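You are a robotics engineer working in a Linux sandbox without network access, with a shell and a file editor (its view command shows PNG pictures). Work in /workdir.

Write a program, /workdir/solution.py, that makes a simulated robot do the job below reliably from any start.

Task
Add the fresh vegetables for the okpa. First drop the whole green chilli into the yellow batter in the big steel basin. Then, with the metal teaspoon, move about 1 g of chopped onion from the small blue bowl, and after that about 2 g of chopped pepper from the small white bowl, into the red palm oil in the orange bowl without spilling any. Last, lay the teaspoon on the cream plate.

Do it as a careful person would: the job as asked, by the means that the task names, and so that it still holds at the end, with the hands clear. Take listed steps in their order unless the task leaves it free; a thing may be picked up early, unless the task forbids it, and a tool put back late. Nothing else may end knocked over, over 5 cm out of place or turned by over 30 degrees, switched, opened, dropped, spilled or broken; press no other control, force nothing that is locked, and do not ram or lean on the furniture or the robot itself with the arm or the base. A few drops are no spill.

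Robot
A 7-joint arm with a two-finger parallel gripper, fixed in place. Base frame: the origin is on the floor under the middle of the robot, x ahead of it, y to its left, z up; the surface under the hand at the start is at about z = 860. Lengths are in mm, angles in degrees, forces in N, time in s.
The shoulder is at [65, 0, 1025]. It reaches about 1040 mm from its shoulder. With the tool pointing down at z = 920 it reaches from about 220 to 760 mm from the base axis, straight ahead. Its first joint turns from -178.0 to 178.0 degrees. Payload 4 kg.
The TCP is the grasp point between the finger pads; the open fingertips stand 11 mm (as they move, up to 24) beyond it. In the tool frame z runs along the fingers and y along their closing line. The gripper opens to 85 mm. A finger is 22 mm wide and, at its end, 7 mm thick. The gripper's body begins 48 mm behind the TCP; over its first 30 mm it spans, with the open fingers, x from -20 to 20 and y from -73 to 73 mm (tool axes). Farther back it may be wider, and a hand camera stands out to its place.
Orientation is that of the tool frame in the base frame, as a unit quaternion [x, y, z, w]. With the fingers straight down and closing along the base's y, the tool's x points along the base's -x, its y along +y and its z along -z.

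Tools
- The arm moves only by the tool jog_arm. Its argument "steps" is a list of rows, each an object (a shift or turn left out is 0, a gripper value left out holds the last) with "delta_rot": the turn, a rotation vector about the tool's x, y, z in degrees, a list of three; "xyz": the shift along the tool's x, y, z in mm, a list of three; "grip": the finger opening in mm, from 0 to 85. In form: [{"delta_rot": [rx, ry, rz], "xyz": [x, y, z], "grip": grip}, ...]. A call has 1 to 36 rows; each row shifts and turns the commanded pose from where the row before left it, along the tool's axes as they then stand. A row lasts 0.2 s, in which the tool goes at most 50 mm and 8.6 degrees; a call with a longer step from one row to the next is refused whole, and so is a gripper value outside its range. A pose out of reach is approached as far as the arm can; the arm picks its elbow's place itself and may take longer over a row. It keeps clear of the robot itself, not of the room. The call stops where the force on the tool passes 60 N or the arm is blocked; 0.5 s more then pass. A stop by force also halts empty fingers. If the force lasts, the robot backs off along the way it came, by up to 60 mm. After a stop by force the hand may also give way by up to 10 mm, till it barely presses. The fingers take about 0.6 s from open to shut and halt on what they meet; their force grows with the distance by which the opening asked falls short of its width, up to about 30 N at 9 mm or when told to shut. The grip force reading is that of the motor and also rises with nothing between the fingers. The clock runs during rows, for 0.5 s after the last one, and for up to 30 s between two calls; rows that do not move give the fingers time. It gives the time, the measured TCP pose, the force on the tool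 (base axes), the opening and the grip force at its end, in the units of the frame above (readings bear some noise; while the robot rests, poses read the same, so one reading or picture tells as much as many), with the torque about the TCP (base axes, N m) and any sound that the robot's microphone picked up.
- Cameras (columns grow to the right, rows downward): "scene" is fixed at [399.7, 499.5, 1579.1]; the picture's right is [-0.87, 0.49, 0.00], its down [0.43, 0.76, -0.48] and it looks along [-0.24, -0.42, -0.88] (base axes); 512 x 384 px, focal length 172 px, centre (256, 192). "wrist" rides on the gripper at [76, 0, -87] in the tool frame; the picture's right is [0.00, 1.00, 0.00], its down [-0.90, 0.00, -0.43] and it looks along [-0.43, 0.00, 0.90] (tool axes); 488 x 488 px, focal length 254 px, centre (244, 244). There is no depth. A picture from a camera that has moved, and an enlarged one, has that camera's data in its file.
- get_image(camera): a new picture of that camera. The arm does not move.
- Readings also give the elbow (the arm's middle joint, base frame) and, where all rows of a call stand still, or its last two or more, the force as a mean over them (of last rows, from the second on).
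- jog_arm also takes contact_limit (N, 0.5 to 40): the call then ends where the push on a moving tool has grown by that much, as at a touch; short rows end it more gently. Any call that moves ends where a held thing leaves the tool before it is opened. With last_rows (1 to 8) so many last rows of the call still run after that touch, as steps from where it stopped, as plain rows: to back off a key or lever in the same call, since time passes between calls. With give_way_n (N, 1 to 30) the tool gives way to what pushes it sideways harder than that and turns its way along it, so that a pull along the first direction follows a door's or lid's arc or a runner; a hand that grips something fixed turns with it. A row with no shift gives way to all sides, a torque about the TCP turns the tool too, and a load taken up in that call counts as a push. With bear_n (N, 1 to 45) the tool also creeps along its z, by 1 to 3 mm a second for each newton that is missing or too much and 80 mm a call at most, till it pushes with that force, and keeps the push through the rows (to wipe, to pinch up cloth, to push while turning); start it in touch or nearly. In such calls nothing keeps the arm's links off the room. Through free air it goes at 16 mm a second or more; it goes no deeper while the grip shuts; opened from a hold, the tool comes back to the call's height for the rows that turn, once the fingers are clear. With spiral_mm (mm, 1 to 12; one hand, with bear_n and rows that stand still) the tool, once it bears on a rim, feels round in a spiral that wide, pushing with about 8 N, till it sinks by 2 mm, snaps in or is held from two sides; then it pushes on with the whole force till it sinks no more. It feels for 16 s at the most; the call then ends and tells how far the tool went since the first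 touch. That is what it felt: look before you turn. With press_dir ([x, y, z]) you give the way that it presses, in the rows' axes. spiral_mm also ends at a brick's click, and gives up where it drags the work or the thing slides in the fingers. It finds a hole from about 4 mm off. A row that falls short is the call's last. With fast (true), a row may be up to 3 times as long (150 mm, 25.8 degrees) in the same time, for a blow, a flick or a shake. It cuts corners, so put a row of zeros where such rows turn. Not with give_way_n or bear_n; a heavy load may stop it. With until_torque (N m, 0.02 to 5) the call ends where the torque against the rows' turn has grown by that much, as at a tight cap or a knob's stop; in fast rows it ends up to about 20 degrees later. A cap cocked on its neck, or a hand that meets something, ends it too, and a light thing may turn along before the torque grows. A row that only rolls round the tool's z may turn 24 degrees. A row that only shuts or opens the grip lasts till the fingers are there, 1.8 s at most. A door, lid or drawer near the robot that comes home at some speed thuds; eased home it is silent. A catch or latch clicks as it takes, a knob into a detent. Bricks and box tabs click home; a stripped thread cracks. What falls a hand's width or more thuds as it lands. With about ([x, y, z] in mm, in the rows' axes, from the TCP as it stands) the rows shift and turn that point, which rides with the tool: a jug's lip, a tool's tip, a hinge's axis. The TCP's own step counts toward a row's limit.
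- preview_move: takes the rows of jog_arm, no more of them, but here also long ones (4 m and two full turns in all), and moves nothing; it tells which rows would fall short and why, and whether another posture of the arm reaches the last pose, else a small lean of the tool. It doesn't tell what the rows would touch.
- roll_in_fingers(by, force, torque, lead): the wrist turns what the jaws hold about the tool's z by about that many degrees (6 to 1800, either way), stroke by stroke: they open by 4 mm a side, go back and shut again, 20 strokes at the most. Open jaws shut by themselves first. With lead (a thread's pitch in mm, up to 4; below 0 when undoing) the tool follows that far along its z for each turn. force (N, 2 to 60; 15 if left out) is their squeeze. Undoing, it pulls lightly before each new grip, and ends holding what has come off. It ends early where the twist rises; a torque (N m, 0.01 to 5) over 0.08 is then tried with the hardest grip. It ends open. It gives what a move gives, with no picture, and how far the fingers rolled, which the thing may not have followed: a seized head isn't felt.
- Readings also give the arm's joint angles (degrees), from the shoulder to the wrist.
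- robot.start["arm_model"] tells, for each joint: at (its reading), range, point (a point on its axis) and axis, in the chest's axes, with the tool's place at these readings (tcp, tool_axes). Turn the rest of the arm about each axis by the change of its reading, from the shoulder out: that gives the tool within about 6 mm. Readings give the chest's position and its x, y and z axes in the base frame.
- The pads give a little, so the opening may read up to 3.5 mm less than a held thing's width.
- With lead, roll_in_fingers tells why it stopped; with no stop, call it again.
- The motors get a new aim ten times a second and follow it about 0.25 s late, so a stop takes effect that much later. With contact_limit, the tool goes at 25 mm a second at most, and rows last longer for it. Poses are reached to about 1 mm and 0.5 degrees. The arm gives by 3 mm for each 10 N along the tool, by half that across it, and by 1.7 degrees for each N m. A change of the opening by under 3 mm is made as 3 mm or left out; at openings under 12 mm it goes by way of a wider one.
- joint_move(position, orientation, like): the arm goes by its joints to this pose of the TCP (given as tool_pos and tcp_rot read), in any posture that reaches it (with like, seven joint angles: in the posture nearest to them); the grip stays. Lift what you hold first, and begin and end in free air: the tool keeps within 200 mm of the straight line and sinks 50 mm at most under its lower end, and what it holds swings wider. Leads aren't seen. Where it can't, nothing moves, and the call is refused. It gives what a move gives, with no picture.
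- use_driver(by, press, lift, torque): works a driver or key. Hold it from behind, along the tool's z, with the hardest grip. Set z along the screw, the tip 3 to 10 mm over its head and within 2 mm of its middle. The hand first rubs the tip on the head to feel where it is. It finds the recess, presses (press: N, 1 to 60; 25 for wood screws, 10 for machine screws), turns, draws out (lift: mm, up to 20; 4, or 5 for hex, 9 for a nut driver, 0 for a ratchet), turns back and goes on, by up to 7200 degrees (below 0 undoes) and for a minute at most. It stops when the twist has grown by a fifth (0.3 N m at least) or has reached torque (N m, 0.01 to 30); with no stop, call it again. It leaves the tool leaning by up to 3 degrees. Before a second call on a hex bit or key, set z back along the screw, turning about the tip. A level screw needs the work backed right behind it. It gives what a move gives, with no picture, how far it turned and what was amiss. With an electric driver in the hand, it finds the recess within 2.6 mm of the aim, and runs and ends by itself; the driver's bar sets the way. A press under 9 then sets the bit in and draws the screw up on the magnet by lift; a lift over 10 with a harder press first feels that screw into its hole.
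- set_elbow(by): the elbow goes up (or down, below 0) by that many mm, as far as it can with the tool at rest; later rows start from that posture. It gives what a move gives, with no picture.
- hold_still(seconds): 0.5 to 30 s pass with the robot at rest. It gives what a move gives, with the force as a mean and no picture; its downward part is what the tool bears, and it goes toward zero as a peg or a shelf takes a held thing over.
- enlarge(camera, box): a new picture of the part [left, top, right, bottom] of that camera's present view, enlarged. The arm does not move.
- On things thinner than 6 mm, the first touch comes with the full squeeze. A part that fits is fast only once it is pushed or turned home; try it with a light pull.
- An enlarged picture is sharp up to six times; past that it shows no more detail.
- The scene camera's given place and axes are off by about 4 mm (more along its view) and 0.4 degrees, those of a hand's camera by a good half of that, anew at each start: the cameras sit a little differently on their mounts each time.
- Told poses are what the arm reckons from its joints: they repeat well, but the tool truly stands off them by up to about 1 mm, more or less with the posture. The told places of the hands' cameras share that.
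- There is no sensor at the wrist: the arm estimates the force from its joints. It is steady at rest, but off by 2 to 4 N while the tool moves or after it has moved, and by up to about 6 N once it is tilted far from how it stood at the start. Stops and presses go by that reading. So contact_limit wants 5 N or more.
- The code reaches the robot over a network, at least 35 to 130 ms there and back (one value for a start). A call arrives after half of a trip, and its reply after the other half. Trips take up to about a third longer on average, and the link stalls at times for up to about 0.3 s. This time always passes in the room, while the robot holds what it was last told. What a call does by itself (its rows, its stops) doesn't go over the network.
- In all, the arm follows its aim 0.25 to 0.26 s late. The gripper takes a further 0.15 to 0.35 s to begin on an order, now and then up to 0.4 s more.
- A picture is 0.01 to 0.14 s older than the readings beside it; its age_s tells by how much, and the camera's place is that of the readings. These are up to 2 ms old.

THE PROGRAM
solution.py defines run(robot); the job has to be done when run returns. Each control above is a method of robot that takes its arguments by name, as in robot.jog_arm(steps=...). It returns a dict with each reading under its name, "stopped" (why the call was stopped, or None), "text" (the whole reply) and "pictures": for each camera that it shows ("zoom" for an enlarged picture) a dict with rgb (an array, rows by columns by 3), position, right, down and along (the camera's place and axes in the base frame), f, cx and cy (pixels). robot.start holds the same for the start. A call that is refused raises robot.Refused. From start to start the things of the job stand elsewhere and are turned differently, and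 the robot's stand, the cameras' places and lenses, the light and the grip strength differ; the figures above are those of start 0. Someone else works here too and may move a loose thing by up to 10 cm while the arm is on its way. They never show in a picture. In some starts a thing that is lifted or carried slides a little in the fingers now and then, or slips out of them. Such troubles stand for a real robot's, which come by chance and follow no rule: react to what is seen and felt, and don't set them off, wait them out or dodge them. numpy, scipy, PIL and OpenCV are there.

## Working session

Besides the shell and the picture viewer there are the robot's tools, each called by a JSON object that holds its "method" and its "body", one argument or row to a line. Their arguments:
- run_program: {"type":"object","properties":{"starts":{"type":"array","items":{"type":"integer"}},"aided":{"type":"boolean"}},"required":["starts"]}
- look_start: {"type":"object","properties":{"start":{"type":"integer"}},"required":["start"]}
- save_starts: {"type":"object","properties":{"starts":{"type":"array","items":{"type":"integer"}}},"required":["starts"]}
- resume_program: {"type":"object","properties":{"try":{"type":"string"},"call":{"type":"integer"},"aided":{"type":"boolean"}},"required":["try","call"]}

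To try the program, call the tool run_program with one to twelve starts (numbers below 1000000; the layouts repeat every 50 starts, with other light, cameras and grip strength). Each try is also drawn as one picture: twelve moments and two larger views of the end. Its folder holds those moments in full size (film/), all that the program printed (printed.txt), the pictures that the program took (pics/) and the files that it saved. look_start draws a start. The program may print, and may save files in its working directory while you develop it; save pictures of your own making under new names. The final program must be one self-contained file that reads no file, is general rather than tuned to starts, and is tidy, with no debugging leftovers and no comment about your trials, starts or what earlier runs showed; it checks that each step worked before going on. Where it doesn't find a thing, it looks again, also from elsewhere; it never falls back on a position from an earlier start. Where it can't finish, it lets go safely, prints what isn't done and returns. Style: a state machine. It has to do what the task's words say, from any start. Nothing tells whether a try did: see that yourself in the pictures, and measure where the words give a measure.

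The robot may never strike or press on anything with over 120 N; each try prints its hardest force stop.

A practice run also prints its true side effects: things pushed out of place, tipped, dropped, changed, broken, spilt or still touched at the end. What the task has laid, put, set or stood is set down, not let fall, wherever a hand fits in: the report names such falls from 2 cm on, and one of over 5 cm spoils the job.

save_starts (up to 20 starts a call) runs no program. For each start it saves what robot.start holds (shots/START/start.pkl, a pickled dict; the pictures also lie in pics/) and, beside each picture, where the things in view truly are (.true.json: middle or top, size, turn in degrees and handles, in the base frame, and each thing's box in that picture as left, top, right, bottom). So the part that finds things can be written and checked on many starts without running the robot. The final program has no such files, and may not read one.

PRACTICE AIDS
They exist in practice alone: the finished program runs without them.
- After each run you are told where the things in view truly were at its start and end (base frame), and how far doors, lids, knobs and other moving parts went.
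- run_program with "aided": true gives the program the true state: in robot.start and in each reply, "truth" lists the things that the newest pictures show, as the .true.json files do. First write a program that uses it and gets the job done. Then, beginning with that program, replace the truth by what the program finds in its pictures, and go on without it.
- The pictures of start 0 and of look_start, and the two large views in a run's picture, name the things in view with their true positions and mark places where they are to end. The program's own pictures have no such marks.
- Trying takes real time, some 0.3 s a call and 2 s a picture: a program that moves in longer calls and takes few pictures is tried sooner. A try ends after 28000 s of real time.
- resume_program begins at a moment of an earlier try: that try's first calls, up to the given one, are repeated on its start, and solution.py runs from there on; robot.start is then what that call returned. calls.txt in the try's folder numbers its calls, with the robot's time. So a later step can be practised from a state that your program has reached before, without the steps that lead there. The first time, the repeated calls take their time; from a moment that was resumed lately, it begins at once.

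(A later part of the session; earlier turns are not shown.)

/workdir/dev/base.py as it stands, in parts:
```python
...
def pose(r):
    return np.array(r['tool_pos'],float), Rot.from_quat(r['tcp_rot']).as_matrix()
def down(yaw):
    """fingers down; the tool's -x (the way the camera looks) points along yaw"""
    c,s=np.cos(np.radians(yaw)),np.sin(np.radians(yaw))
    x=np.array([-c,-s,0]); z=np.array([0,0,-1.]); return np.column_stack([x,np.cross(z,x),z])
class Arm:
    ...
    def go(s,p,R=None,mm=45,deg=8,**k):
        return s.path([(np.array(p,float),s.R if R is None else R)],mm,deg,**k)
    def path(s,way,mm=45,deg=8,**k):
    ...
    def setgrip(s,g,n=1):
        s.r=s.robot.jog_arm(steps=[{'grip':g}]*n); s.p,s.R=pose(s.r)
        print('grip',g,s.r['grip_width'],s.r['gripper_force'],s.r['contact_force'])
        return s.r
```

```bash
cd /workdir; ls runs/004_start0 runs/004_start0/pics; grep -E "^go|^\{'pos" runs/004_start0/printed.txt | cut -c1-330; head -c 600 runs/004_start0/printed.txt; cat runs/004_start0/calls.txt | head -8 | cut -c1-200
cat > dev/mont.py <<'E'
import sys,pickle,cv2,numpy as np
def load(f):
    if f.endswith('.pkl'):
        r=pickle.load(open(f,'rb')); p=r['pictures'] if 'pictures' in r else {'a':r}
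        return list(p.values())[0]['rgb'][:,:,::-1]
    return cv2.imread(f)
out,cols,size=sys.argv[1],int(sys.argv[2]),int(sys.argv[3])
ims=[]
for f in sys.argv[4:]:
    i=load(f); k=size/max(i.shape[:2]); i=cv2.resize(i,None,fx=k,fy=k,interpolation=cv2.INTER_AREA if k<1 else cv2.INTER_CUBIC)
    ims.append(i)
H=max(i.shape[0] for i in ims);W=max(i.shape[1] for i in ims)
ims=[cv2.copyMakeBorder(i,0,H-i.shape[0],0,W-i.shape[1],cv2.BORDER_CONSTANT) for i in ims]
while len(ims)%cols: ims.append(ims[0]*0)
cv2.imwrite(out,np.vstack([np.hstack(ims[i:i+cols]) for i in range(0,len(ims),cols)]))
E
cd runs/004_start0; python3 ../../dev/mont.py ../../dev/m.png 3 488 teaspoon.pkl blue.pkl white.pkl teaspoon_z.pkl blue_z.pkl white_z.pkl chilli.pkl orange.pkl cream.pkl
```

```text
runs/004_start0:
blue.pkl
blue_z.pkl
calls.txt
chilli.pkl
cream.pkl
film
film.png
orange.pkl
pics
printed.txt
solution.py
steel.pkl
teaspoon.pkl
teaspoon_z.pkl
white.pkl
white_z.pkl

runs/004_start0/pics:
000_scene.json
000_scene.png
000_wrist.json
000_wrist.png
005_wrist.json
005_wrist.png
006_zoom.json
006_zoom.png
011_wrist.json
011_wrist.png
012_zoom.json
012_zoom.png
016_wrist.json
016_wrist.png
017_zoom.json
017_zoom.png
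022_wrist.json
022_wrist.png
028_wrist.json
028_wrist.png
032_wrist.json
032_wrist.png
037_wrist.json
037_wrist.png
go [  82.7  367.1 1100. ] err 0.7 0.16 F [-0.6, 0.2, 0.9] J [86.0, 7.6, -0.2, 88.4, 0.0, 84.1, 93.9] t 1.0
go [ 309.5  172.3 1100. ] err 1.5 0.27 F [-1.1, 0.4, 0.5] J [87.6, -3.9, 50.3, 99.2, 2.7, 83.3, 171.6] t 3.7
go [309.5 172.3 930. ] err 0.7 0.18 F [0.6, -0.1, 1.6] J [37.4, 8.2, 3.4, 121.5, -0.5, 50.2, 175.4] t 7.4
{'position': array([ 243.8,  137.3, 1017.2]), 'right': array([-0.4877,  0.8731, -0.0017]), 'down': array([0.7868, 0.4403, 0.4325]), 'along': array([ 0.3783,  0.2096, -0.9017]), 'f': 618.7, 'cx': 244.0, 'cy': 302.6, 'age_s': 0.077, 'rgb': (488, 488, 3)}
go [ 309.5  172.  1100. ] err 1.4 0.00 F [-1.3, 1.1, -1.3] J [36.6, -1.4, 2.3, 98.0, 0.2, 83.2, 174.9] t 9.7
go [ 326.3  394.6 1100. ] err 1.2 0.25 F [0.1, 0.1, 1.3] J [51.6, 22.7, -6.5, 68.1, 2.3, 89.2, 172.6] t 12.0
go [326.3 394.6 980. ] err 0.6 0.48 F [0.0, -1.3, 2.1] J [52.1, 26.2, -6.2, 85.1, 3.3, 69.1, 171.5] t 13.9
{'position': array([ 277.9,  339.3, 1067.3]), 'right': array([-0.7692,  0.639 , -0.0065]), 'down': array([0.5751, 0.6966, 0.4289]), 'along': array([ 0.2786,  0.3262, -0.9034]), 'f': 618.7, 'cx': 244.0, 'cy': 302.6, 'age_s': 0.082, 'rgb': (488, 488, 3)}
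go [ 325.9  394.9 1100. ] err 0.4 0.23 F [0.1, -0.5, -0.5] J [51.2, 23.0, -8.1, 67.8, 3.5, 89.5, 171.6] t 15.3
go [ 450.6  313.6 1100. ] err 1.3 0.41 F [-0.6, -0.2, 1.1] J [37.6, 26.8, -1.6, 61.5, 0.5, 92.0, 176.0] t 16.7
go [450.6 313.6 980. ] err 0.5 0.43 F [0.8, -0.9, 1.1] J [34.2, 29.2, -7.5, 80.2, 4.2, 70.8, 172.4] t 17.9
{'position': array([ 388.1,  272.7, 1066.7]), 'right': array([-0.5669,  0.8237, -0.0051]), 'down': array([0.7417, 0.5132, 0.4317]), 'along': array([ 0.3583,  0.241 , -0.902 ]), 'f': 618.7, 'cx': 244.0, 'cy': 302.6, 'age_s': 0.077, 'rgb': (488, 488, 3)}
go [ 450.1  313.5 1100. ] err 1.0 0.11 F [-0.1, -0.5, -0.3] J [33.7, 26.5, -9.1, 62.5, 4.3, 91.1, 172.9] t 19.2
go [ 275.4  578.9 1100. ] err 1.4 0.12 F [-0.4, -2.1, -1.3] J [67.6, 51.7, -14.3, 15.8, 12.1, 113.0, 172.9] t 21.5
go [275.4 578.9 930. ] err 1.5 0.12 F [-0.7, 0.4, 2.4] J [63.6, 48.7, -14.6, 54.6, 11.0, 78.0, 169.0] t 23.2
go [ 274.   578.7 1100. ] err 1.6 0.15 F [0.3, -0.5, 0.4] J [67.4, 51.7, -14.8, 15.8, 12.4, 112.8, 172.9] t 24.8
go [ 574.9  178.1 1100. ] err 1.6 0.26 F [0.1, 0.6, 0.3] J [15.0, 33.6, -8.6, 50.8, 4.6, 95.7, 175.6] t 28.6
go [574.9 178.1 980. ] err 1.3 0.23 F [-1.4, 0.3, -0.3] J [11.9, 35.8, -13.3, 69.3, 8.2, 75.7, 172.6] t 30.5
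go [ 575.5  177.4 1100. ] err 0.6 0.11 F [0.7, -1.0, 0.0] J [12.6, 34.3, -14.4, 50.1, 8.3, 96.3, 173.7] t 31.8
go [ 661.2 -102.  1100. ] err 1.2 0.24 F [0.9, 0.1, -0.4] J [-14.6, 49.7, -26.4, 22.1, 21.2, 110.1, 175.5] t 34.0
go [ 661.2 -102.   980. ] err 1.0 0.31 F [1.5, 0.8, 0.6] J [-20.1, 47.6, -27.6, 50.3, 20.1, 86.0, 170.2] t 35.4
go [ 660.5 -101.3 1100. ] err 1.3 0.00 F [-0.2, 0.4, -0.3] J [-14.6, 49.5, -26.3, 22.5, 21.0, 110.0, 175.3] t 37.5
go [ 655.9  479.2 1100. ] err 289.3 22.02 F [0.5, -0.1, 1.8] J [16.8, 56.1, -15.8, 5.9, 14.8, 117.9, 175.5] t 40.9
go [ 655.9  479.2 1100. ] err 285.3 22.02 F [0.5, -0.9, 2.1] J [17.3, 56.7, -15.7, 4.7, 14.9, 118.5, 175.4] t 41.6
[{'name': 'chilli pepper', 'centre': [284.0, 597.0, 866.0], 'size': [75.0, 15.0, 16.0], 'yaw': 166.0, 'tilt': 28, 'foot_top_z': [851.0, 882.0]}, {'name': 'steel basin', 'centre': [672.0, 491.0, 910.0], 'size': [302.0, 302.0, 100.0], 'yaw': -45.0, 'tilt': 0, 'foot_top_z': [860.0, 960.0]}, {'name': 'teaspoon', 'centre': [327.0, 182.0, 867.0], 'size': [140.0, 29.0, 14.0], 'yaw': 86.0, 'tilt': 0, 'foot_top_z': [860.0, 874.0], 'handles': [[326.0, 162.0, 867.0]]}, {'name': 'blue bowl', 'centre': [339.0, 410.0, 884.0], 'size': [116.0, 116.0, 49.0], 'yaw': -149.0, 'tilt': 0, 'foot_top_z': [860.0, 909.1 1.0 s jog_arm
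2 3.7 s jog_arm
3 7.4 s jog_arm
4 7.4 s get_image
5 7.5 s enlarge
6 9.7 s jog_arm
7 12.0 s jog_arm
8 13.9 s jog_arm
```

View /workdir/dev/m.png

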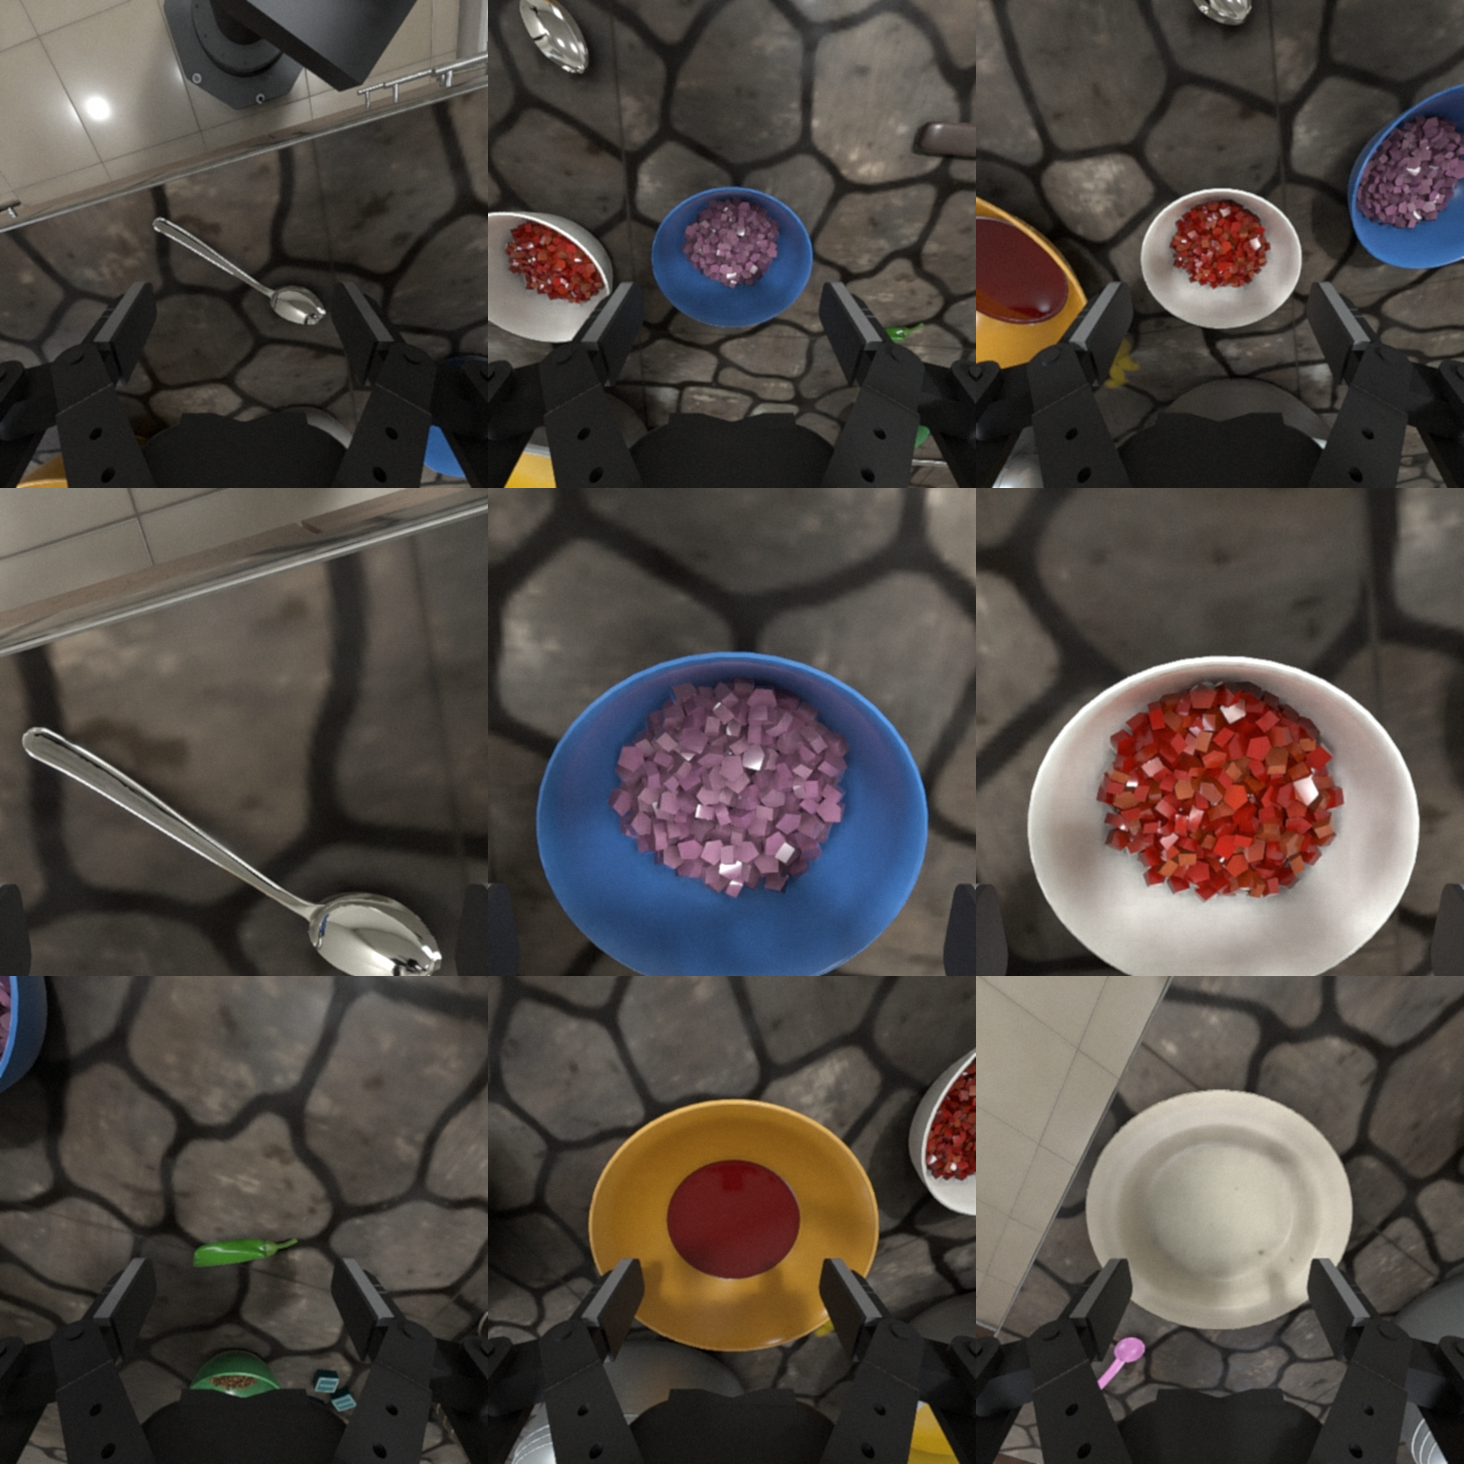

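```bash
cd /workdir; cat >> dev/base.py <<'E'
def hand(yaw,lean=0,roll=0):
    """tool +x (camera side) points along yaw; lean>0 tips the fingers toward yaw"""
    return down(yaw+180)@Rot.from_euler('y',lean,degrees=True).as_matrix()@Rot.from_euler('x',roll,degrees=True).as_matrix()
CAM=np.array([76,0,-87.]); 
def project(pic,P):
    d=np.asarray(P,float)-pic['position']; z=d@pic['along']
    return np.stack([pic['cx']+pic['f']*(d@pic['right'])/z, pic['cy']+pic['f']*(d@pic['down'])/z],-1)
def zoom(robot,pic,P,half,name,cam='wrist'):
    u,v=project(pic,P); H,W=pic['rgb'].shape[:2]
    u=np.clip(u,half,W-half); v=np.clip(v,half,H-half)
    r=robot.enlarge(camera=cam,box=[int(u-half),int(v-half),int(u+half),int(v+half)]); pickle.dump(r,open(name+'.pkl','wb')); return r
def snap(robot,n,cam='wrist'):
    r=robot.get_image(camera=cam); pickle.dump(r,open(n+'.pkl','wb')); return r['pictures'][cam]
E
cat dev/base.py > solution.py; cat >> solution.py <<'E'
def run(robot):
    T={t['name']:t for t in robot.start['truth']}
    a=Arm(robot)
    sc=robot.start['pictures']['scene']
    zoom(robot,sc,a.p+[0,0,110],60,'hand0','scene')
    c=np.array(T['teaspoon']['centre']); yaw=T['teaspoon']['yaw']
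    q=Rot.from_matrix(hand(20)).as_quat()
    r=robot.joint_move(position=[400,150,1100],orientation=q.tolist(),like=[20,10,0,90,0,80,0]); a.p,a.R=pose(r); print(r['text'])
    def view(n,c,yaw,lean,dist,half):
        R=hand(yaw,lean); al=R@np.array([-.43,0,.903]); up=R@np.array([.903,0,.43])
        cam=c-(al+0.25*up)/np.hypot(1,.25)*dist; p=cam-R@CAM
        print(n,'tcp',p)
        a.go([a.p[0],a.p[1],max(a.p[2],1000)]); a.go([p[0],p[1],max(p[2],1000)],R); a.go(p,R)
        pic=snap(robot,n); zoom(robot,pic,c,half,n+'_z')
    view('top',c,yaw-90,11,200,105)
    zoom(robot,sc,a.p+[0,0,110],45,'hand1','scene')
    view('side',c,yaw-90,-35,260,85)
    zoom(robot,sc,a.p+[0,0,60],45,'hand2','scene')
    c=np.array(T['white bowl']['centre'])
    view('wtop',c,35,11,220,85)
    view('wside',c,35,-20,240,85)
    a.go([a.p[0],a.p[1],1100],hand(35))
    a.go([420,350,1150],hand(35))
    zoom(robot,sc,a.p+[0,0,110],80,'hand3','scene')
E
```

```text
(no output)
```

{"method": "run_program", "body": {
  "starts": [0],
  "aided": true
}}

```text
start 0: the program ran to its end; ended at 24 s after 27 calls; force stops 0; side effects: none; picture: runs/005_start0/film.png
truly, at the start (base frame, mm): chilli pepper middle [284.0, 597.0, 866.0], turned 166.0 degrees; steel basin middle [672.0, 491.0, 910.0], turned -45.0 degrees; teaspoon middle [327.0, 182.0, 867.0], turned 86.0 degrees; blue bowl middle [339.0, 410.0, 884.0], turned -149.0 degrees; orange bowl middle [594.0, 184.0, 893.0], turned -45.0 degrees; white bowl middle [467.0, 325.0, 884.0], turned -45.0 degrees; cream plate middle [681.0, -105.0, 879.0], turned -66.0 degrees; wooden stirring stick middle [35.0, 573.0, 866.0], turned -45.0 degrees
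truly, at the end (base frame, mm): chilli pepper middle [284.0, 597.0, 866.0], turned 166.0 degrees; steel basin middle [672.0, 491.0, 910.0], turned -45.0 degrees; teaspoon middle [327.0, 182.0, 867.0], turned 86.0 degrees; blue bowl middle [339.0, 410.0, 884.0], turned -149.0 degrees; orange bowl middle [594.0, 184.0, 893.0], turned -45.0 degrees; white bowl middle [467.0, 325.0, 884.0], turned -45.0 degrees; cream plate middle [681.0, -105.0, 879.0], turned -66.0 degrees
t: 5.7
tool_pos: [400.2, 150.1, 1100.0]
tcp_rot: [0.985, 0.174, -0.001, -0.002]
contact_force: [-0.5, 2.3, 2.2]
ft_torque: [-0.42, 0.05, -0.03]
grip_width: 85.2
gripper_force: 0.1
joint angles: [26.8, 8.0, 4.0, 87.8, -0.8, 84.3, -2.6]
elbow: [115.1, 22.0, 1441.1]
chest position: [0.1, -0.0, 1024.7]
chest axes: [[1.0, 0.0, 0.0], [0.0, 1.0, 0.0], [0.0, 0.0, 1.0]]
top tcp [270.62545986 185.94209187 967.12229147]
go [ 400.2  150.1 1100. ] err 0.2 0.16 F [-0.4, 2.2, 2.2] J [26.9, 8.1, 4.0, 87.8, -0.7, 84.3, -2.6] t 6.5
go [ 270.6  185.9 1000. ] err 0.5 0.69 F [0.4, -0.1, 1.3] J [23.4, -5.0, -25.8, 121.2, 8.7, 57.0, -57.7] t 8.1
go [270.6 185.9 967.1] err 0.7 0.46 F [-0.3, 1.0, 0.2] J [23.5, -1.8, -26.2, 125.3, 10.1, 50.5, -59.9] t 8.9
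side tcp [ 403.05614862  176.681636   1018.56526782]
go [ 270.3  185.8 1000. ] err 0.4 0.26 F [0.3, 0.1, -0.7] J [22.9, -5.2, -25.1, 120.9, 7.3, 57.3, -55.9] t 9.9
go [ 403.1  176.7 1018.6] err 1.2 0.18 F [-0.8, 0.5, 1.6] J [10.0, 36.6, -13.7, 71.2, -7.5, 104.2, -27.1] t 11.7
go [ 403.1  176.7 1018.6] err 0.9 0.45 F [0.8, 0.3, 2.5] J [10.1, 36.8, -13.6, 71.3, -7.3, 104.4, -27.4] t 12.5
wtop tcp [ 420.83005732  292.6714581  1004.12482548]
go [ 402.7  176.  1018.2] err 0.2 0.16 F [0.6, 0.2, 2.4] J [10.2, 36.8, -13.6, 71.3, -7.2, 104.4, -27.4] t 13.5
go [ 420.8  292.7 1004.1] err 1.2 0.47 F [-0.3, -0.3, -0.6] J [22.4, 17.5, -22.6, 96.3, 9.8, 56.6, -12.7] t 15.7
go [ 420.8  292.7 1004.1] err 0.9 0.35 F [-0.3, 0.7, -0.5] J [22.5, 17.7, -22.4, 95.9, 10.0, 57.2, -13.3] t 16.5
wside tcp [ 486.64829239  338.75788245 1033.06493287]
go [ 421.5  292.4 1004.6] err 0.4 0.16 F [-0.4, 0.7, -0.5] J [22.6, 17.7, -22.4, 95.9, 10.0, 57.2, -13.3] t 17.4
go [ 486.6  338.8 1033.1] err 1.8 0.91 F [-0.3, -0.3, 1.3] J [36.0, 52.7, -7.5, 29.2, 4.2, 117.3, -5.2] t 19.1
go [ 486.6  338.8 1033.1] err 1.8 0.70 F [0.0, -0.1, 1.8] J [36.0, 52.8, -7.5, 29.4, 4.2, 117.2, -5.2] t 19.9
go [ 485.3  338.  1100. ] err 0.9 0.36 F [-0.8, -0.9, -0.9] J [36.0, 33.9, -5.5, 50.0, 3.1, 96.6, -5.1] t 22.0
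go [ 420.  350. 1150.] err 1.1 0.16 F [-0.6, 0.9, 2.0] J [40.7, 27.5, -6.4, 51.4, 2.9, 101.0, -10.8] t 23.8
```

```bash
cd /workdir/runs/005_start0; python3 ../../dev/mont.py ../../dev/m.png 3 488 hand0.pkl hand1.pkl hand3.pkl top_z.pkl side_z.pkl wside_z.pkl
```

```text
(no output)
```

View /workdir/dev/m.png

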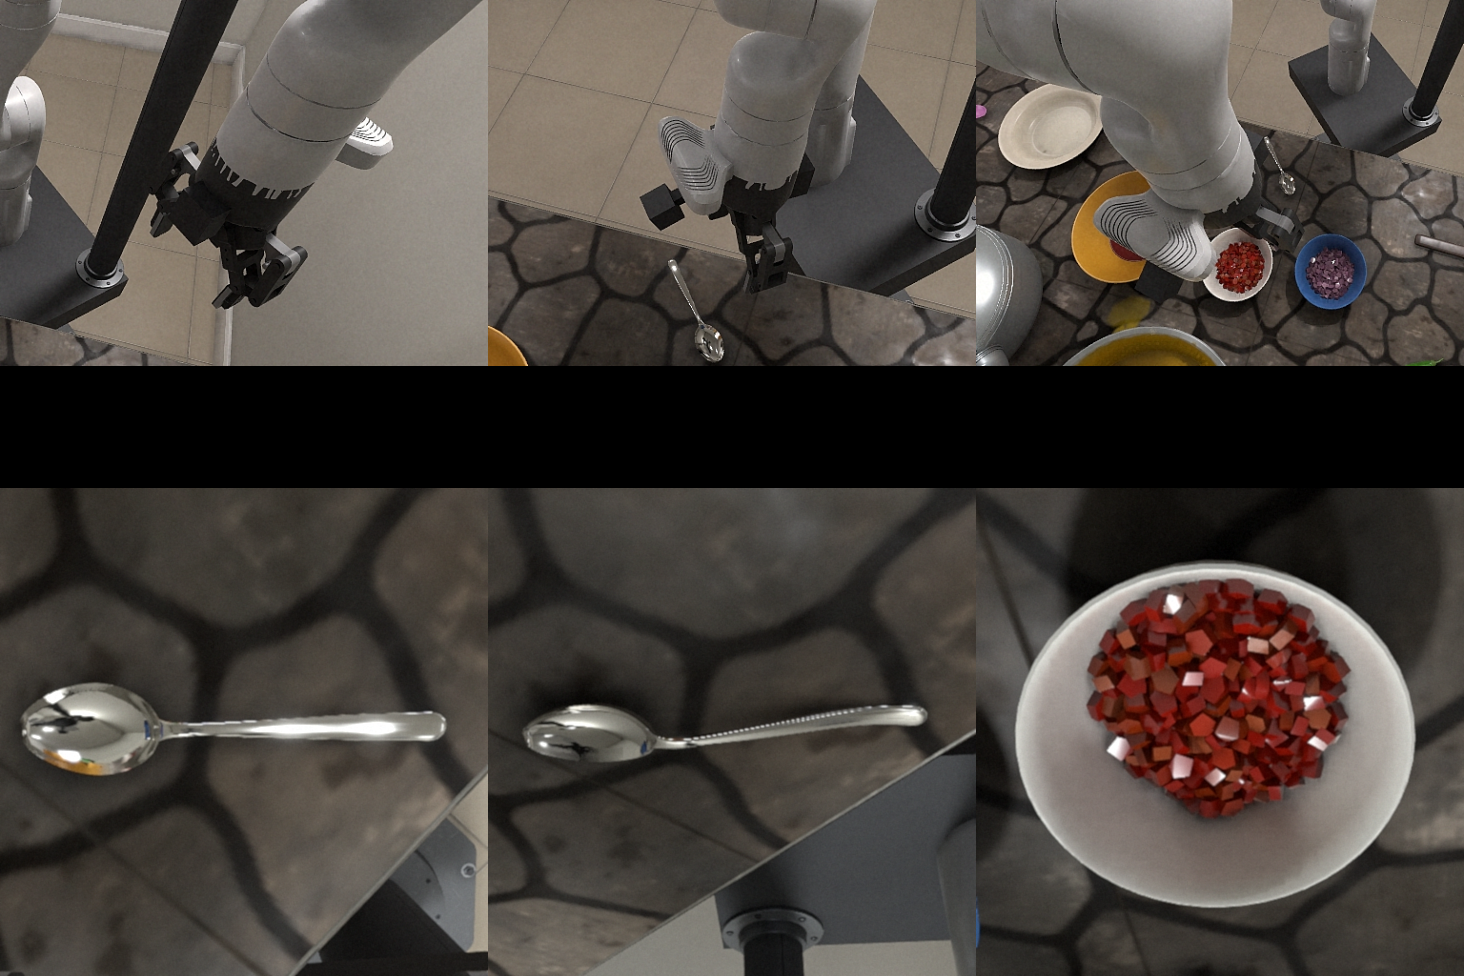

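```bash
cd /workdir; cat > dev/rect.py <<'E'
import sys; sys.path.insert(0,'/workdir/dev')
from base import *
def L(f):
    r=pickle.load(open(f,'rb')); return list(r['pictures'].values())[0]
def plane(pic,o,ex,ey,xr,yr,k):
    xs=np.arange(xr[0],xr[1],1/k); ys=np.arange(yr[0],yr[1],1/k)
    P=np.asarray(o,float)+xs[None,:,None]*ex+ys[:,None,None]*ey
    uv=project(pic,P).astype(np.float32)
    return cv2.remap(pic['rgb'],uv[...,0]-.5,uv[...,1]-.5,cv2.INTER_CUBIC)
def grid(im,xr,yr,k,step=10):
    im=im.copy()
    for x in range(int(np.ceil(xr[0]/step))*step,int(xr[1]),step):
        for y in range(int(np.ceil(yr[0]/step))*step,int(yr[1]),step):
            cv2.drawMarker(im,(int((x-xr[0])*k),int((y-yr[0])*k)),(0,255,255) if x and y else (0,255,0),cv2.MARKER_CROSS,5)
    return im
E
cat > dev/t1.py <<'E'
from rect import *
d='/workdir/runs/005_start0/'
y=np.radians(86); ex=np.array([np.cos(y),np.sin(y),0]); ey=np.array([np.sin(y),-np.cos(y),0]); ez=np.array([0,0,1.])
k=7
a=grid(plane(L(d+'top_z.pkl'),[327,182,867],ex,ey,(-80,80),(-22,22),k),(-80,80),(-22,22),k)
b=grid(plane(L(d+'side_z.pkl'),[327,182,860],ex,-ez,(-80,80),(-32,12),k),(-80,80),(-32,12),k)
cv2.imwrite('/workdir/dev/m.png',np.vstack([a,b])[:,:,::-1])
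print(L(d+'side_z.pkl')['position'],L(d+'top_z.pkl')['position'])
# heap/oil radius vs height from two views
for nm,fs,c in (('pepper',[d+'wtop_z.pkl',d+'wside_z.pkl','/workdir/runs/004_start0/white_z.pkl'],(467,325)),):
  for z in range(866,900,3):
    ims=[plane(L(f),[c[0],c[1],z],np.array([1.,0,0]),np.array([0,1.,0]),(-25,25),(-25,25),3).astype(float)[...,0] for f in fs]
    ims=[np.clip(i,0,170) for i in ims]
    ims=[i-cv2.GaussianBlur(i,(0,0),8) for i in ims]
    print(z,np.round([np.corrcoef(ims[0].ravel(),i.ravel())[0,1] for i in ims[1:]],2))
E
cd dev; python3 t1.py
```

```text
[ 515.1  170.8 1045.6] [ 329.2  183.5 1066. ]
866 [-0.07 -0.11]
869 [-0.12 -0.06]
872 [0.   0.22]
875 [0.46 0.56]
878 [0.63 0.37]
881 [0.15 0.02]
884 [-0.07 -0.08]
887 [-0.08 -0.05]
890 [-0.04  0.01]
893 [0.03 0.03]
896 [0.05 0.04]
899 [-0.05  0.04]
```

View /workdir/dev/m.png

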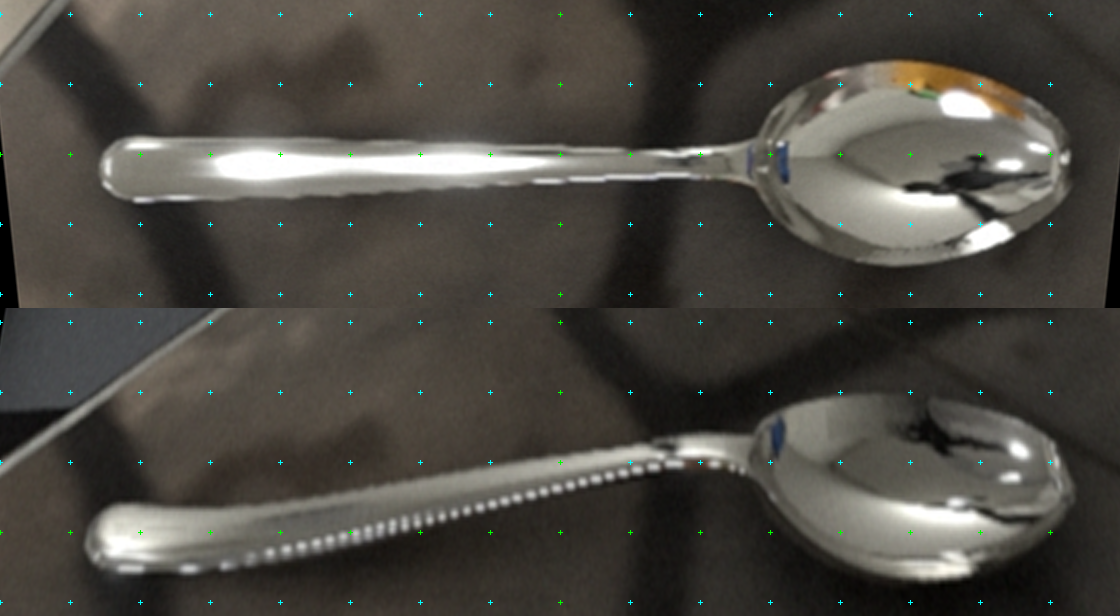

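```bash
cd /workdir; cat >> dev/base.py <<'E'
def tr(r,n):
    for t in r.get('truth') or []:
        if t['name']==n: return t
def uv(yaw): return np.array([np.cos(np.radians(yaw)),np.sin(np.radians(yaw)),0])
Z=np.array([0,0,1.])
E
cat dev/base.py > solution.py; cat >> solution.py <<'E'
def run(robot):
    T={t['name']:t for t in robot.start['truth']}
    a=Arm(robot)
    c=np.array(T['teaspoon']['centre']); yaw=T['teaspoon']['yaw']
    q=Rot.from_matrix(hand(20)).as_quat()
    r=robot.joint_move(position=[400,150,1100],orientation=q.tolist(),like=[20,10,0,90,0,80,0]); a.p,a.R=pose(r)
    lean=20
    R=hand(yaw,lean); corner=np.array([-11,0,24.])
    g=c+uv(yaw)*-36; g[2]=860.8
    p=g-R@corner
    a.setgrip(28)
    a.go(p+Z*60,R); a.go(p+Z*8,R)
    snap(robot,'pre')
    r=a.go(p-Z*6,R,mm=2,contact_limit=6); print('touch: corner z',(a.p+a.R@corner)[2],r['text'])
    a.go(a.p+Z*2.5,R); print('corner z',(a.p+a.R@corner)[2])
    a.setgrip(0,2); print('corner z',(a.p+a.R@corner)[2])
    pic=snap(robot,'grip')
    b=c+uv(yaw)*48; b[2]=869
    B=a.R.T@(b-a.p); print('bowl in tool',B)
    a.go(a.p+Z*100,R); r=robot.get_image(camera='wrist'); pickle.dump(r,open('held.pkl','wb')); print(tr(r,'teaspoon'),r['tool_pos'],r['grip_width'])
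    o=np.array(T['blue bowl']['centre']); hy=60
    def at(u,z,pitch):
        R=hand(hy,lean-pitch); P=o+uv(hy)*u; P[2]=z; return (P-R@B,R)
    a.go(*at(-10,960,-5)); 
    a.go(*at(-10,920,45))
    sc=robot.start['pictures']['scene']
    for i,(u,z,pt) in enumerate([(-14,895,45),(-14,883,45),(0,880,40),(8,882,30),(8,895,15),(5,920,-5)]):
        a.go(*at(u,z,pt),mm=5,deg=4)
        r=robot.get_image(camera='wrist'); print(tr(r,'teaspoon')); pic=r['pictures']['wrist']
        zoom(robot,pic,a.p+a.R@B,110,'s%d'%i)
E
```

```text
(no output)
```

{"method": "run_program", "body": {
  "starts": [0],
  "aided": true
}}

```text
start 0: the program crashed; ended at 16 s after 11 calls; force stops 0; side effects: teaspoon is still touched; picture: runs/006_start0/film.png
truly, at the start (base frame, mm): chilli pepper middle [284.0, 597.0, 866.0], turned 166.0 degrees; steel basin middle [672.0, 491.0, 910.0], turned -45.0 degrees; teaspoon middle [327.0, 182.0, 867.0], turned 86.0 degrees; blue bowl middle [339.0, 410.0, 884.0], turned -149.0 degrees; orange bowl middle [594.0, 184.0, 893.0], turned -45.0 degrees; white bowl middle [467.0, 325.0, 884.0], turned -45.0 degrees; cream plate middle [681.0, -105.0, 879.0], turned -66.0 degrees; wooden stirring stick middle [35.0, 573.0, 866.0], turned -45.0 degrees
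truly, at the end (base frame, mm): chilli pepper middle [284.0, 597.0, 866.0], turned 166.0 degrees; steel basin middle [672.0, 491.0, 910.0], turned -45.0 degrees; teaspoon middle [327.0, 182.0, 967.0], turned 86.0 degrees; blue bowl middle [339.0, 410.0, 884.0], turned -149.0 degrees; orange bowl middle [594.0, 184.0, 893.0], turned -45.0 degrees; white bowl middle [467.0, 325.0, 884.0], turned -45.0 degrees; cream plate middle [681.0, -105.0, 879.0], turned -66.0 degrees
truly, parts that move: left counter cupboard door turns from 0 (shut) to 108 (open) degrees: 0 at the start, 0 to 0 on the way, 0 at the end
grip 28 28.5 0.0 [-0.6, 1.7, 1.4]
go [324.6 148.2 947.1] err 1.0 0.32 F [0.9, 0.6, 0.1] J [12.6, 3.0, 3.6, 128.2, -27.0, 47.4, 95.0] t 9.5
go [324.6 148.2 895.1] err 1.0 0.24 F [-0.7, 0.2, 0.5] J [6.9, 10.4, -2.5, 133.3, -33.1, 36.4, 103.8] t 10.5
STOP stopped in row 6: the force on the tool changed by as much as was asked; the commanded pose now lies on the row's line, as far along as the tool got
go [324.6 148.2 881.1] err 4.5 0.24 F [-0.4, -0.2, 2.2] J [6.6, 11.7, -3.1, 134.2, -34.6, 34.3, 105.4] t 12.4
touch: corner z 859.2895077474017 t: 12.4
tool_pos: [324.2, 148.6, 885.6]
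tcp_rot: [0.719, 0.673, 0.126, -0.118]
contact_force: [-0.4, -0.2, 2.2]
ft_torque: [0.0, -0.05, 0.09]
grip_width: 28.5
gripper_force: 0.1
joint angles: [6.6, 11.7, -3.1, 134.2, -34.6, 34.3, 105.4]
elbow: [144.9, 4.1, 1436.9]
joints allow a turn about the tool's z of: [340.0, -200.0]
chest position: [0.1, -0.0, 1024.7]
chest axes: [[1.0, 0.0, 0.0], [0.0, 1.0, 0.0], [0.0, 0.0, 1.0]]
stopped in row 6: the force on the tool changed by as much as was asked; the commanded pose now lies on the row's line, as far along as the tool got
go [324.2 148.6 888.1] err 0.2 0.41 F [-0.5, -1.1, 1.1] J [6.2, 11.2, -3.2, 134.5, -35.4, 34.4, 105.9] t 13.2
corner z 861.6743475208091
grip 0 8.0 29.9 [-0.3, -1.0, 1.2]
corner z 861.8743475208091
bowl in tool [69.7950339   0.19120821 46.2950997 ]
go [324.1 148.6 988.2] err 1.0 0.26 F [0.0, 0.2, -0.1] J [7.6, -0.6, -1.7, 122.5, -23.6, 55.9, 89.6] t 15.9
Traceback (most recent call last):
  File "solution.py", line 76, in run
    a.go(a.p+Z*100,R); r=robot.get_image(camera='wrist'); pickle.dump(r,open('held.pkl','wb')); print(tr(r,'teaspoon'),r['tool_pos'],r['grip_width'])
                                                                                                                       ~^^^^^^^^^^^^
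KeyError: 'tool_pos'
```

```bash
cd /workdir; sed -i "s/,r\['tool_pos'\],r\['grip_width'\])/,r.keys())/" solution.py
```

```text
(no output)
```

{"method": "run_program", "body": {
  "starts": [0],
  "aided": true
}}

```text
start 0: the program ran to its end; ended at 30 s after 31 calls; force stops 0; side effects: teaspoon is still touched; picture: runs/007_start0/film.png
truly, at the start (base frame, mm): chilli pepper middle [284.0, 597.0, 866.0], turned 166.0 degrees; steel basin middle [672.0, 491.0, 910.0], turned -45.0 degrees; teaspoon middle [327.0, 182.0, 867.0], turned 86.0 degrees; blue bowl middle [339.0, 410.0, 884.0], turned -149.0 degrees; orange bowl middle [594.0, 184.0, 893.0], turned -45.0 degrees; white bowl middle [467.0, 325.0, 884.0], turned -45.0 degrees; cream plate middle [681.0, -105.0, 879.0], turned -66.0 degrees; wooden stirring stick middle [35.0, 573.0, 866.0], turned -45.0 degrees
truly, at the end (base frame, mm): chilli pepper middle [284.0, 597.0, 866.0], turned 166.0 degrees; steel basin middle [672.0, 491.0, 910.0], turned -45.0 degrees; teaspoon middle [317.0, 373.0, 915.0], turned 60.0 degrees; blue bowl middle [338.0, 410.0, 884.0], turned -149.0 degrees; orange bowl middle [594.0, 184.0, 893.0], turned -45.0 degrees; white bowl middle [467.0, 325.0, 884.0], turned -45.0 degrees; cream plate middle [681.0, -105.0, 879.0], turned -66.0 degrees; wooden stirring stick middle [35.0, 573.0, 866.0], turned -45.0 degrees; small green bowl middle [346.0, 714.0, 878.0], turned -45.0 degrees; wrapped seasoning cube middle [275.0, 764.0, 865.0], turned -33.0 degrees
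truly, parts that move: left counter cupboard door turns from 0 (shut) to 108 (open) degrees: 0 at the start, 0 to 0 on the way, 0 at the end
tool got
go [324.7 148.3 888.1] err 0.5 0.41 F [0.8, -1.4, 0.4] J [6.1, 11.2, -3.2, 134.5, -35.3, 34.4, 106.0] t 13.3
corner z 861.974347520809
grip 0 8.0 29.9 [1.0, -1.5, 0.3]
corner z 861.974347520809
bowl in tool [70.04095059  0.16883958 46.49264621]
go [324.1 148.3 988.3] err 0.8 0.12 F [0.1, 0.1, -0.1] J [7.5, -0.7, -1.8, 122.7, -23.6, 55.6, 89.7] t 15.9
{'name': 'teaspoon', 'centre': [328.0, 182.0, 967.0], 'size': [140.0, 29.0, 14.0], 'yaw': 86.0, 'tilt': 4, 'foot_top_z': [958.0, 975.0], 'handles': [[326.0, 163.0, 967.0]]} dict_keys(['stopped', 'text', 'taken', 'truth', 'pictures'])
go [292.3 329.4 972.5] err 0.9 0.56 F [0.4, -2.1, -0.9] J [37.6, 3.9, -14.8, 123.7, -6.0, 28.0, 12.7] t 18.1
go [311.9 363.5 991.7] err 1.1 0.41 F [-0.6, -1.4, 0.9] J [50.7, 40.3, -11.5, 64.2, 7.2, 101.3, -1.7] t 20.1
go [309.9 360.  966.7] err 1.6 0.46 F [-0.5, 0.4, 1.0] J [50.0, 40.7, -11.8, 68.3, 7.3, 96.5, -1.2] t 21.8
{'name': 'teaspoon', 'centre': [316.0, 368.0, 927.0], 'size': [140.0, 29.0, 14.0], 'yaw': 60.0, 'tilt': 45, 'foot_top_z': [872.0, 982.0], 'handles': [[309.0, 356.0, 941.0]]}
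go [309.9 360.  954.7] err 0.5 0.51 F [-0.8, 0.6, 5.2] J [50.4, 41.4, -11.5, 69.3, 7.4, 95.2, -2.2] t 23.2
{'name': 'teaspoon', 'centre': [314.0, 367.0, 917.0], 'size': [140.0, 29.0, 14.0], 'yaw': 59.0, 'tilt': 45, 'foot_top_z': [862.0, 971.0], 'handles': [[307.0, 355.0, 930.0]]}
go [313.9 366.9 947.6] err 0.2 0.30 F [-0.8, -1.3, 1.4] J [49.4, 38.8, -12.1, 73.5, 7.3, 88.3, -1.6] t 24.5
{'name': 'teaspoon', 'centre': [320.0, 378.0, 911.0], 'size': [140.0, 29.0, 14.0], 'yaw': 60.0, 'tilt': 40, 'foot_top_z': [860.0, 961.0], 'handles': [[313.0, 364.0, 923.0]]}
go [312.4 364.3 939.9] err 0.7 0.24 F [0.9, 1.8, 1.8] J [47.7, 31.6, -12.9, 85.7, 7.3, 73.5, -1.9] t 25.9
{'name': 'teaspoon', 'centre': [322.0, 380.0, 905.0], 'size': [140.0, 29.0, 14.0], 'yaw': 60.0, 'tilt': 30, 'foot_top_z': [864.0, 947.0], 'handles': [[313.0, 365.0, 915.0]]}
go [305.9 353.1 935.2] err 1.0 0.41 F [0.5, 0.9, -0.1] J [43.5, 21.1, -14.5, 103.7, 5.8, 51.1, -0.1] t 27.4
{'name': 'teaspoon', 'centre': [320.0, 377.0, 906.0], 'size': [140.0, 29.0, 14.0], 'yaw': 60.0, 'tilt': 16, 'foot_top_z': [880.0, 932.0], 'handles': [[311.0, 360.0, 910.0]]}
go [299.8 342.4 932.5] err 0.4 0.38 F [2.1, 0.1, -0.9] J [38.2, 10.5, -16.7, 125.8, 2.2, 19.4, 4.1] t 29.4
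{'name': 'teaspoon', 'centre': [317.0, 373.0, 915.0], 'size': [140.0, 29.0, 14.0], 'yaw': 60.0, 'tilt': 6, 'foot_top_z': [901.0, 928.0], 'handles': [[308.0, 356.0, 913.0]]}
```

```bash
cd /workdir/runs/007_start0; python3 ../../dev/mont.py ../../dev/m.png 4 380 grip.pkl held.pkl s0.pkl s1.pkl s2.pkl s3.pkl s4.pkl s5.pkl
```

```text
(no output)
```

View /workdir/dev/m.png

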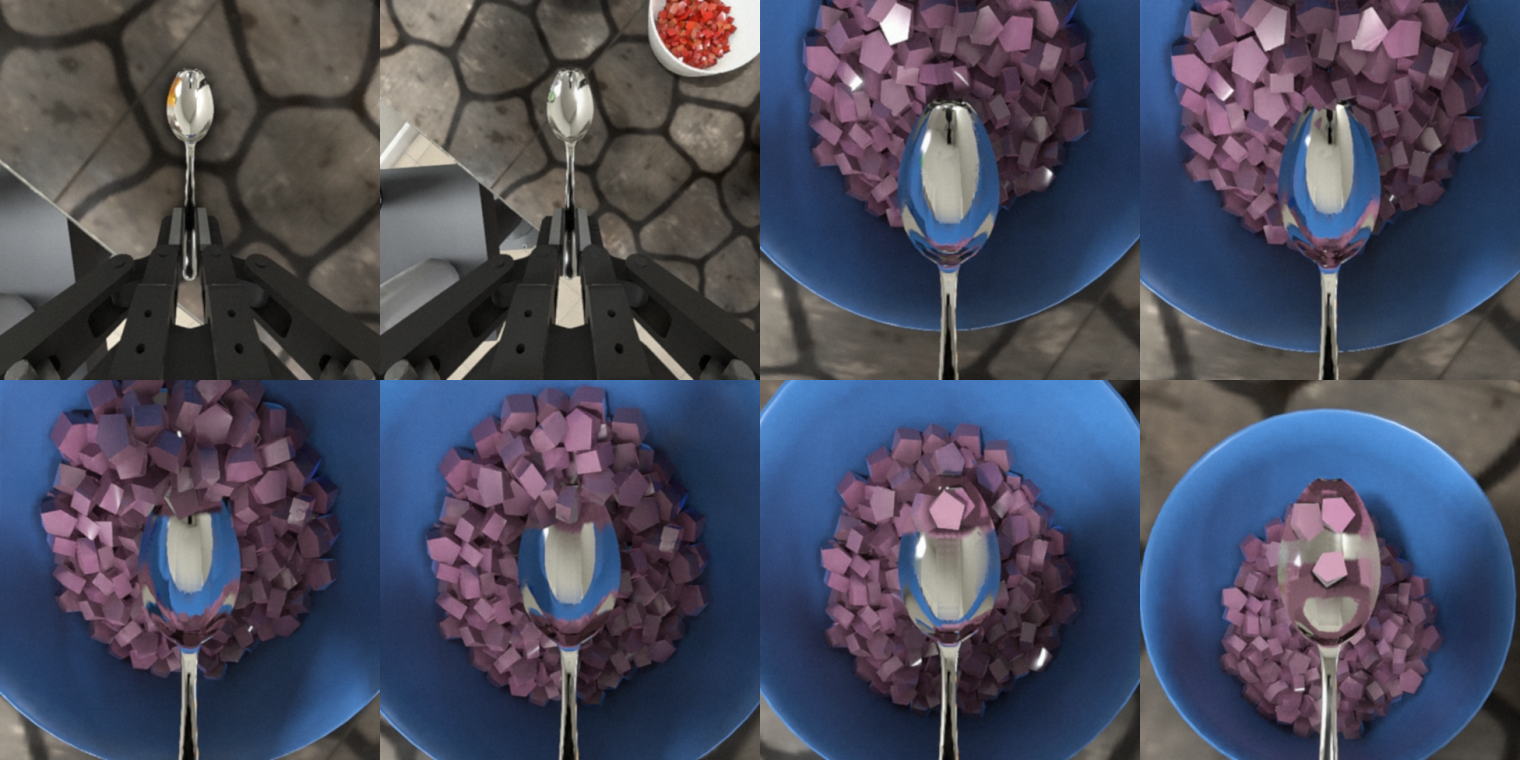

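```bash
cd /workdir; tail -3 runs/007_start0/calls.txt; cat dev/base.py > solution.py; cat >> solution.py <<'E'
def run(robot):
    a=Arm(robot); lean=20
    B=np.array([70.04,0.17,46.5]); o=np.array([338,410,884.]); hy=60
    def at(u,z,pitch,o=o):
        R=hand(hy,lean-pitch); P=o+uv(hy)*u; P[2]=z; return (P-R@B,R)
    a.go(*at(5,920,-5))
    pic=snap(robot,'a'); zoom(robot,pic,a.p+a.R@B,55,'a_z')
    t=np.array([400,520,0.])
    a.go(*at(5,950,-5),mm=10)
    a.go(*at(0,950,-5,t),mm=15)
    a.go(*at(0,900,-5,t),mm=15)
    for pt in (10,20,30,40,50,60):
        a.go(*at(0,895,pt,t),deg=3)
        pic=snap(robot,'b'); zoom(robot,pic,a.p+a.R@B,80,'t%d'%pt)
    a.go(*at(-40,930,0,t))
    pic=snap(robot,'c'); zoom(robot,pic,[400,520,860],80,'c_z')
E
```

```text
29 29.4 s jog_arm
30 29.4 s get_image
31 29.5 s enlarge
```

{"method": "resume_program", "body": {
  "try": "runs/007_start0",
  "call": 29,
  "aided": true
}}

```text
start 0: the program ran to its end; ended at 48 s after 27 calls; force stops 0; side effects: teaspoon is still touched; picture: runs/008_start0/film.png
truly, at the start (base frame, mm): chilli pepper middle [284.0, 597.0, 866.0], turned 166.0 degrees; steel basin middle [672.0, 491.0, 910.0], turned -45.0 degrees; teaspoon middle [327.0, 182.0, 867.0], turned 86.0 degrees; blue bowl middle [339.0, 410.0, 884.0], turned -149.0 degrees; orange bowl middle [594.0, 184.0, 893.0], turned -45.0 degrees; white bowl middle [467.0, 325.0, 884.0], turned -45.0 degrees; cream plate middle [681.0, -105.0, 879.0], turned -66.0 degrees; wooden stirring stick middle [35.0, 573.0, 866.0], turned -45.0 degrees
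truly, at the end (base frame, mm): chilli pepper middle [284.0, 597.0, 866.0], turned 166.0 degrees; steel basin middle [672.0, 491.0, 910.0], turned -45.0 degrees; teaspoon middle [354.0, 441.0, 926.0], turned 60.0 degrees; blue bowl middle [338.0, 410.0, 884.0], turned -149.0 degrees; orange bowl middle [594.0, 184.0, 893.0], turned -45.0 degrees; white bowl middle [467.0, 325.0, 884.0], turned -45.0 degrees; cream plate middle [681.0, -105.0, 879.0], turned -66.0 degrees; small green bowl middle [346.0, 714.0, 878.0], turned -45.0 degrees; wrapped seasoning cube middle [275.0, 764.0, 865.0], turned -33.0 degrees; wooden stirring stick middle [35.0, 573.0, 866.0], turned -45.0 degrees; wrapped seasoning cube middle [301.0, 799.0, 865.0], turned 36.0 degrees; wrapped seasoning cube middle [268.0, 799.0, 865.0], turned 5.0 degrees; wrapped seasoning cube middle [226.0, 799.0, 865.0], turned -12.0 degrees; okpa tin middle [99.0, 764.0, 891.0], turned -45.0 degrees
truly, parts that move: left counter cupboard door turns from 0 (shut) to 108 (open) degrees: 0 at the start, 0 to 0 on the way, 0 at the end; top counter drawer slides from 0 (shut) to 475 (open) mm: 0 at the start, 0 to 0 on the way, 0 at the end; second counter drawer slides from 0 (shut) to 475 (open) mm: 0 at the start, 0 to 0 on the way, 0 at the end
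go [298.8 342.4 932.5] err 1.3 0.30 F [2.4, 0.8, -0.3] J [38.0, 10.2, -17.0, 126.6, 2.0, 18.5, 4.2] t 30.1
go [298.8 342.4 962.5] err 0.2 0.35 F [1.7, -0.9, -1.5] J [35.0, 7.0, -19.1, 123.0, -1.9, 25.5, 8.0] t 31.7
go [358.3 448.1 962.5] err 1.8 0.16 F [0.7, -1.4, -1.2] J [44.4, 21.7, -14.4, 103.0, 7.6, 31.3, -2.3] t 34.1
go [358.3 448.1 912.5] err 1.5 0.08 F [2.4, 0.9, 1.4] J [46.0, 25.5, -12.4, 107.7, 9.7, 22.6, -4.2] t 35.5
go [361.3 453.4 928.6] err 1.3 0.55 F [-1.3, -0.7, 0.6] J [47.3, 32.0, -13.3, 87.4, 8.0, 51.7, -2.1] t 38.0
go [364.8 459.4 941.5] err 0.5 0.27 F [-0.1, -0.4, -0.3] J [49.8, 38.1, -12.2, 72.5, 8.2, 70.0, -2.4] t 39.5
go [369.4 467.3 953. ] err 0.9 0.33 F [1.3, -1.3, 0.4] J [52.3, 47.0, -11.2, 53.7, 8.3, 90.0, -1.5] t 41.9
go [374.9 476.9 962.7] err 0.7 0.45 F [1.6, -0.9, 0.5] J [55.0, 60.7, -9.7, 25.9, 8.5, 114.1, 0.7] t 43.4
go [381.1 487.7 970.3] err 12.6 8.60 F [0.9, -0.6, 0.2] J [56.4, 62.5, -2.8, 21.4, 3.3, 117.4, 2.7] t 44.6
go [388.  499.5 975.6] err 27.9 18.69 F [1.2, -0.6, 0.1] J [56.5, 62.1, -1.7, 22.3, 2.4, 116.9, 2.9] t 45.5
go [339.  414.7 949.7] err 0.6 0.30 F [2.3, 0.4, -0.4] J [53.0, 19.4, -2.5, 105.9, -1.3, 35.1, 5.7] t 48.0
```

```bash
cd /workdir/runs/008_start0; python3 ../../dev/mont.py ../../dev/m.png 4 380 a_z.pkl t10.pkl t20.pkl t30.pkl t40.pkl t50.pkl t60.pkl c_z.pkl
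```

```text
(no output)
```

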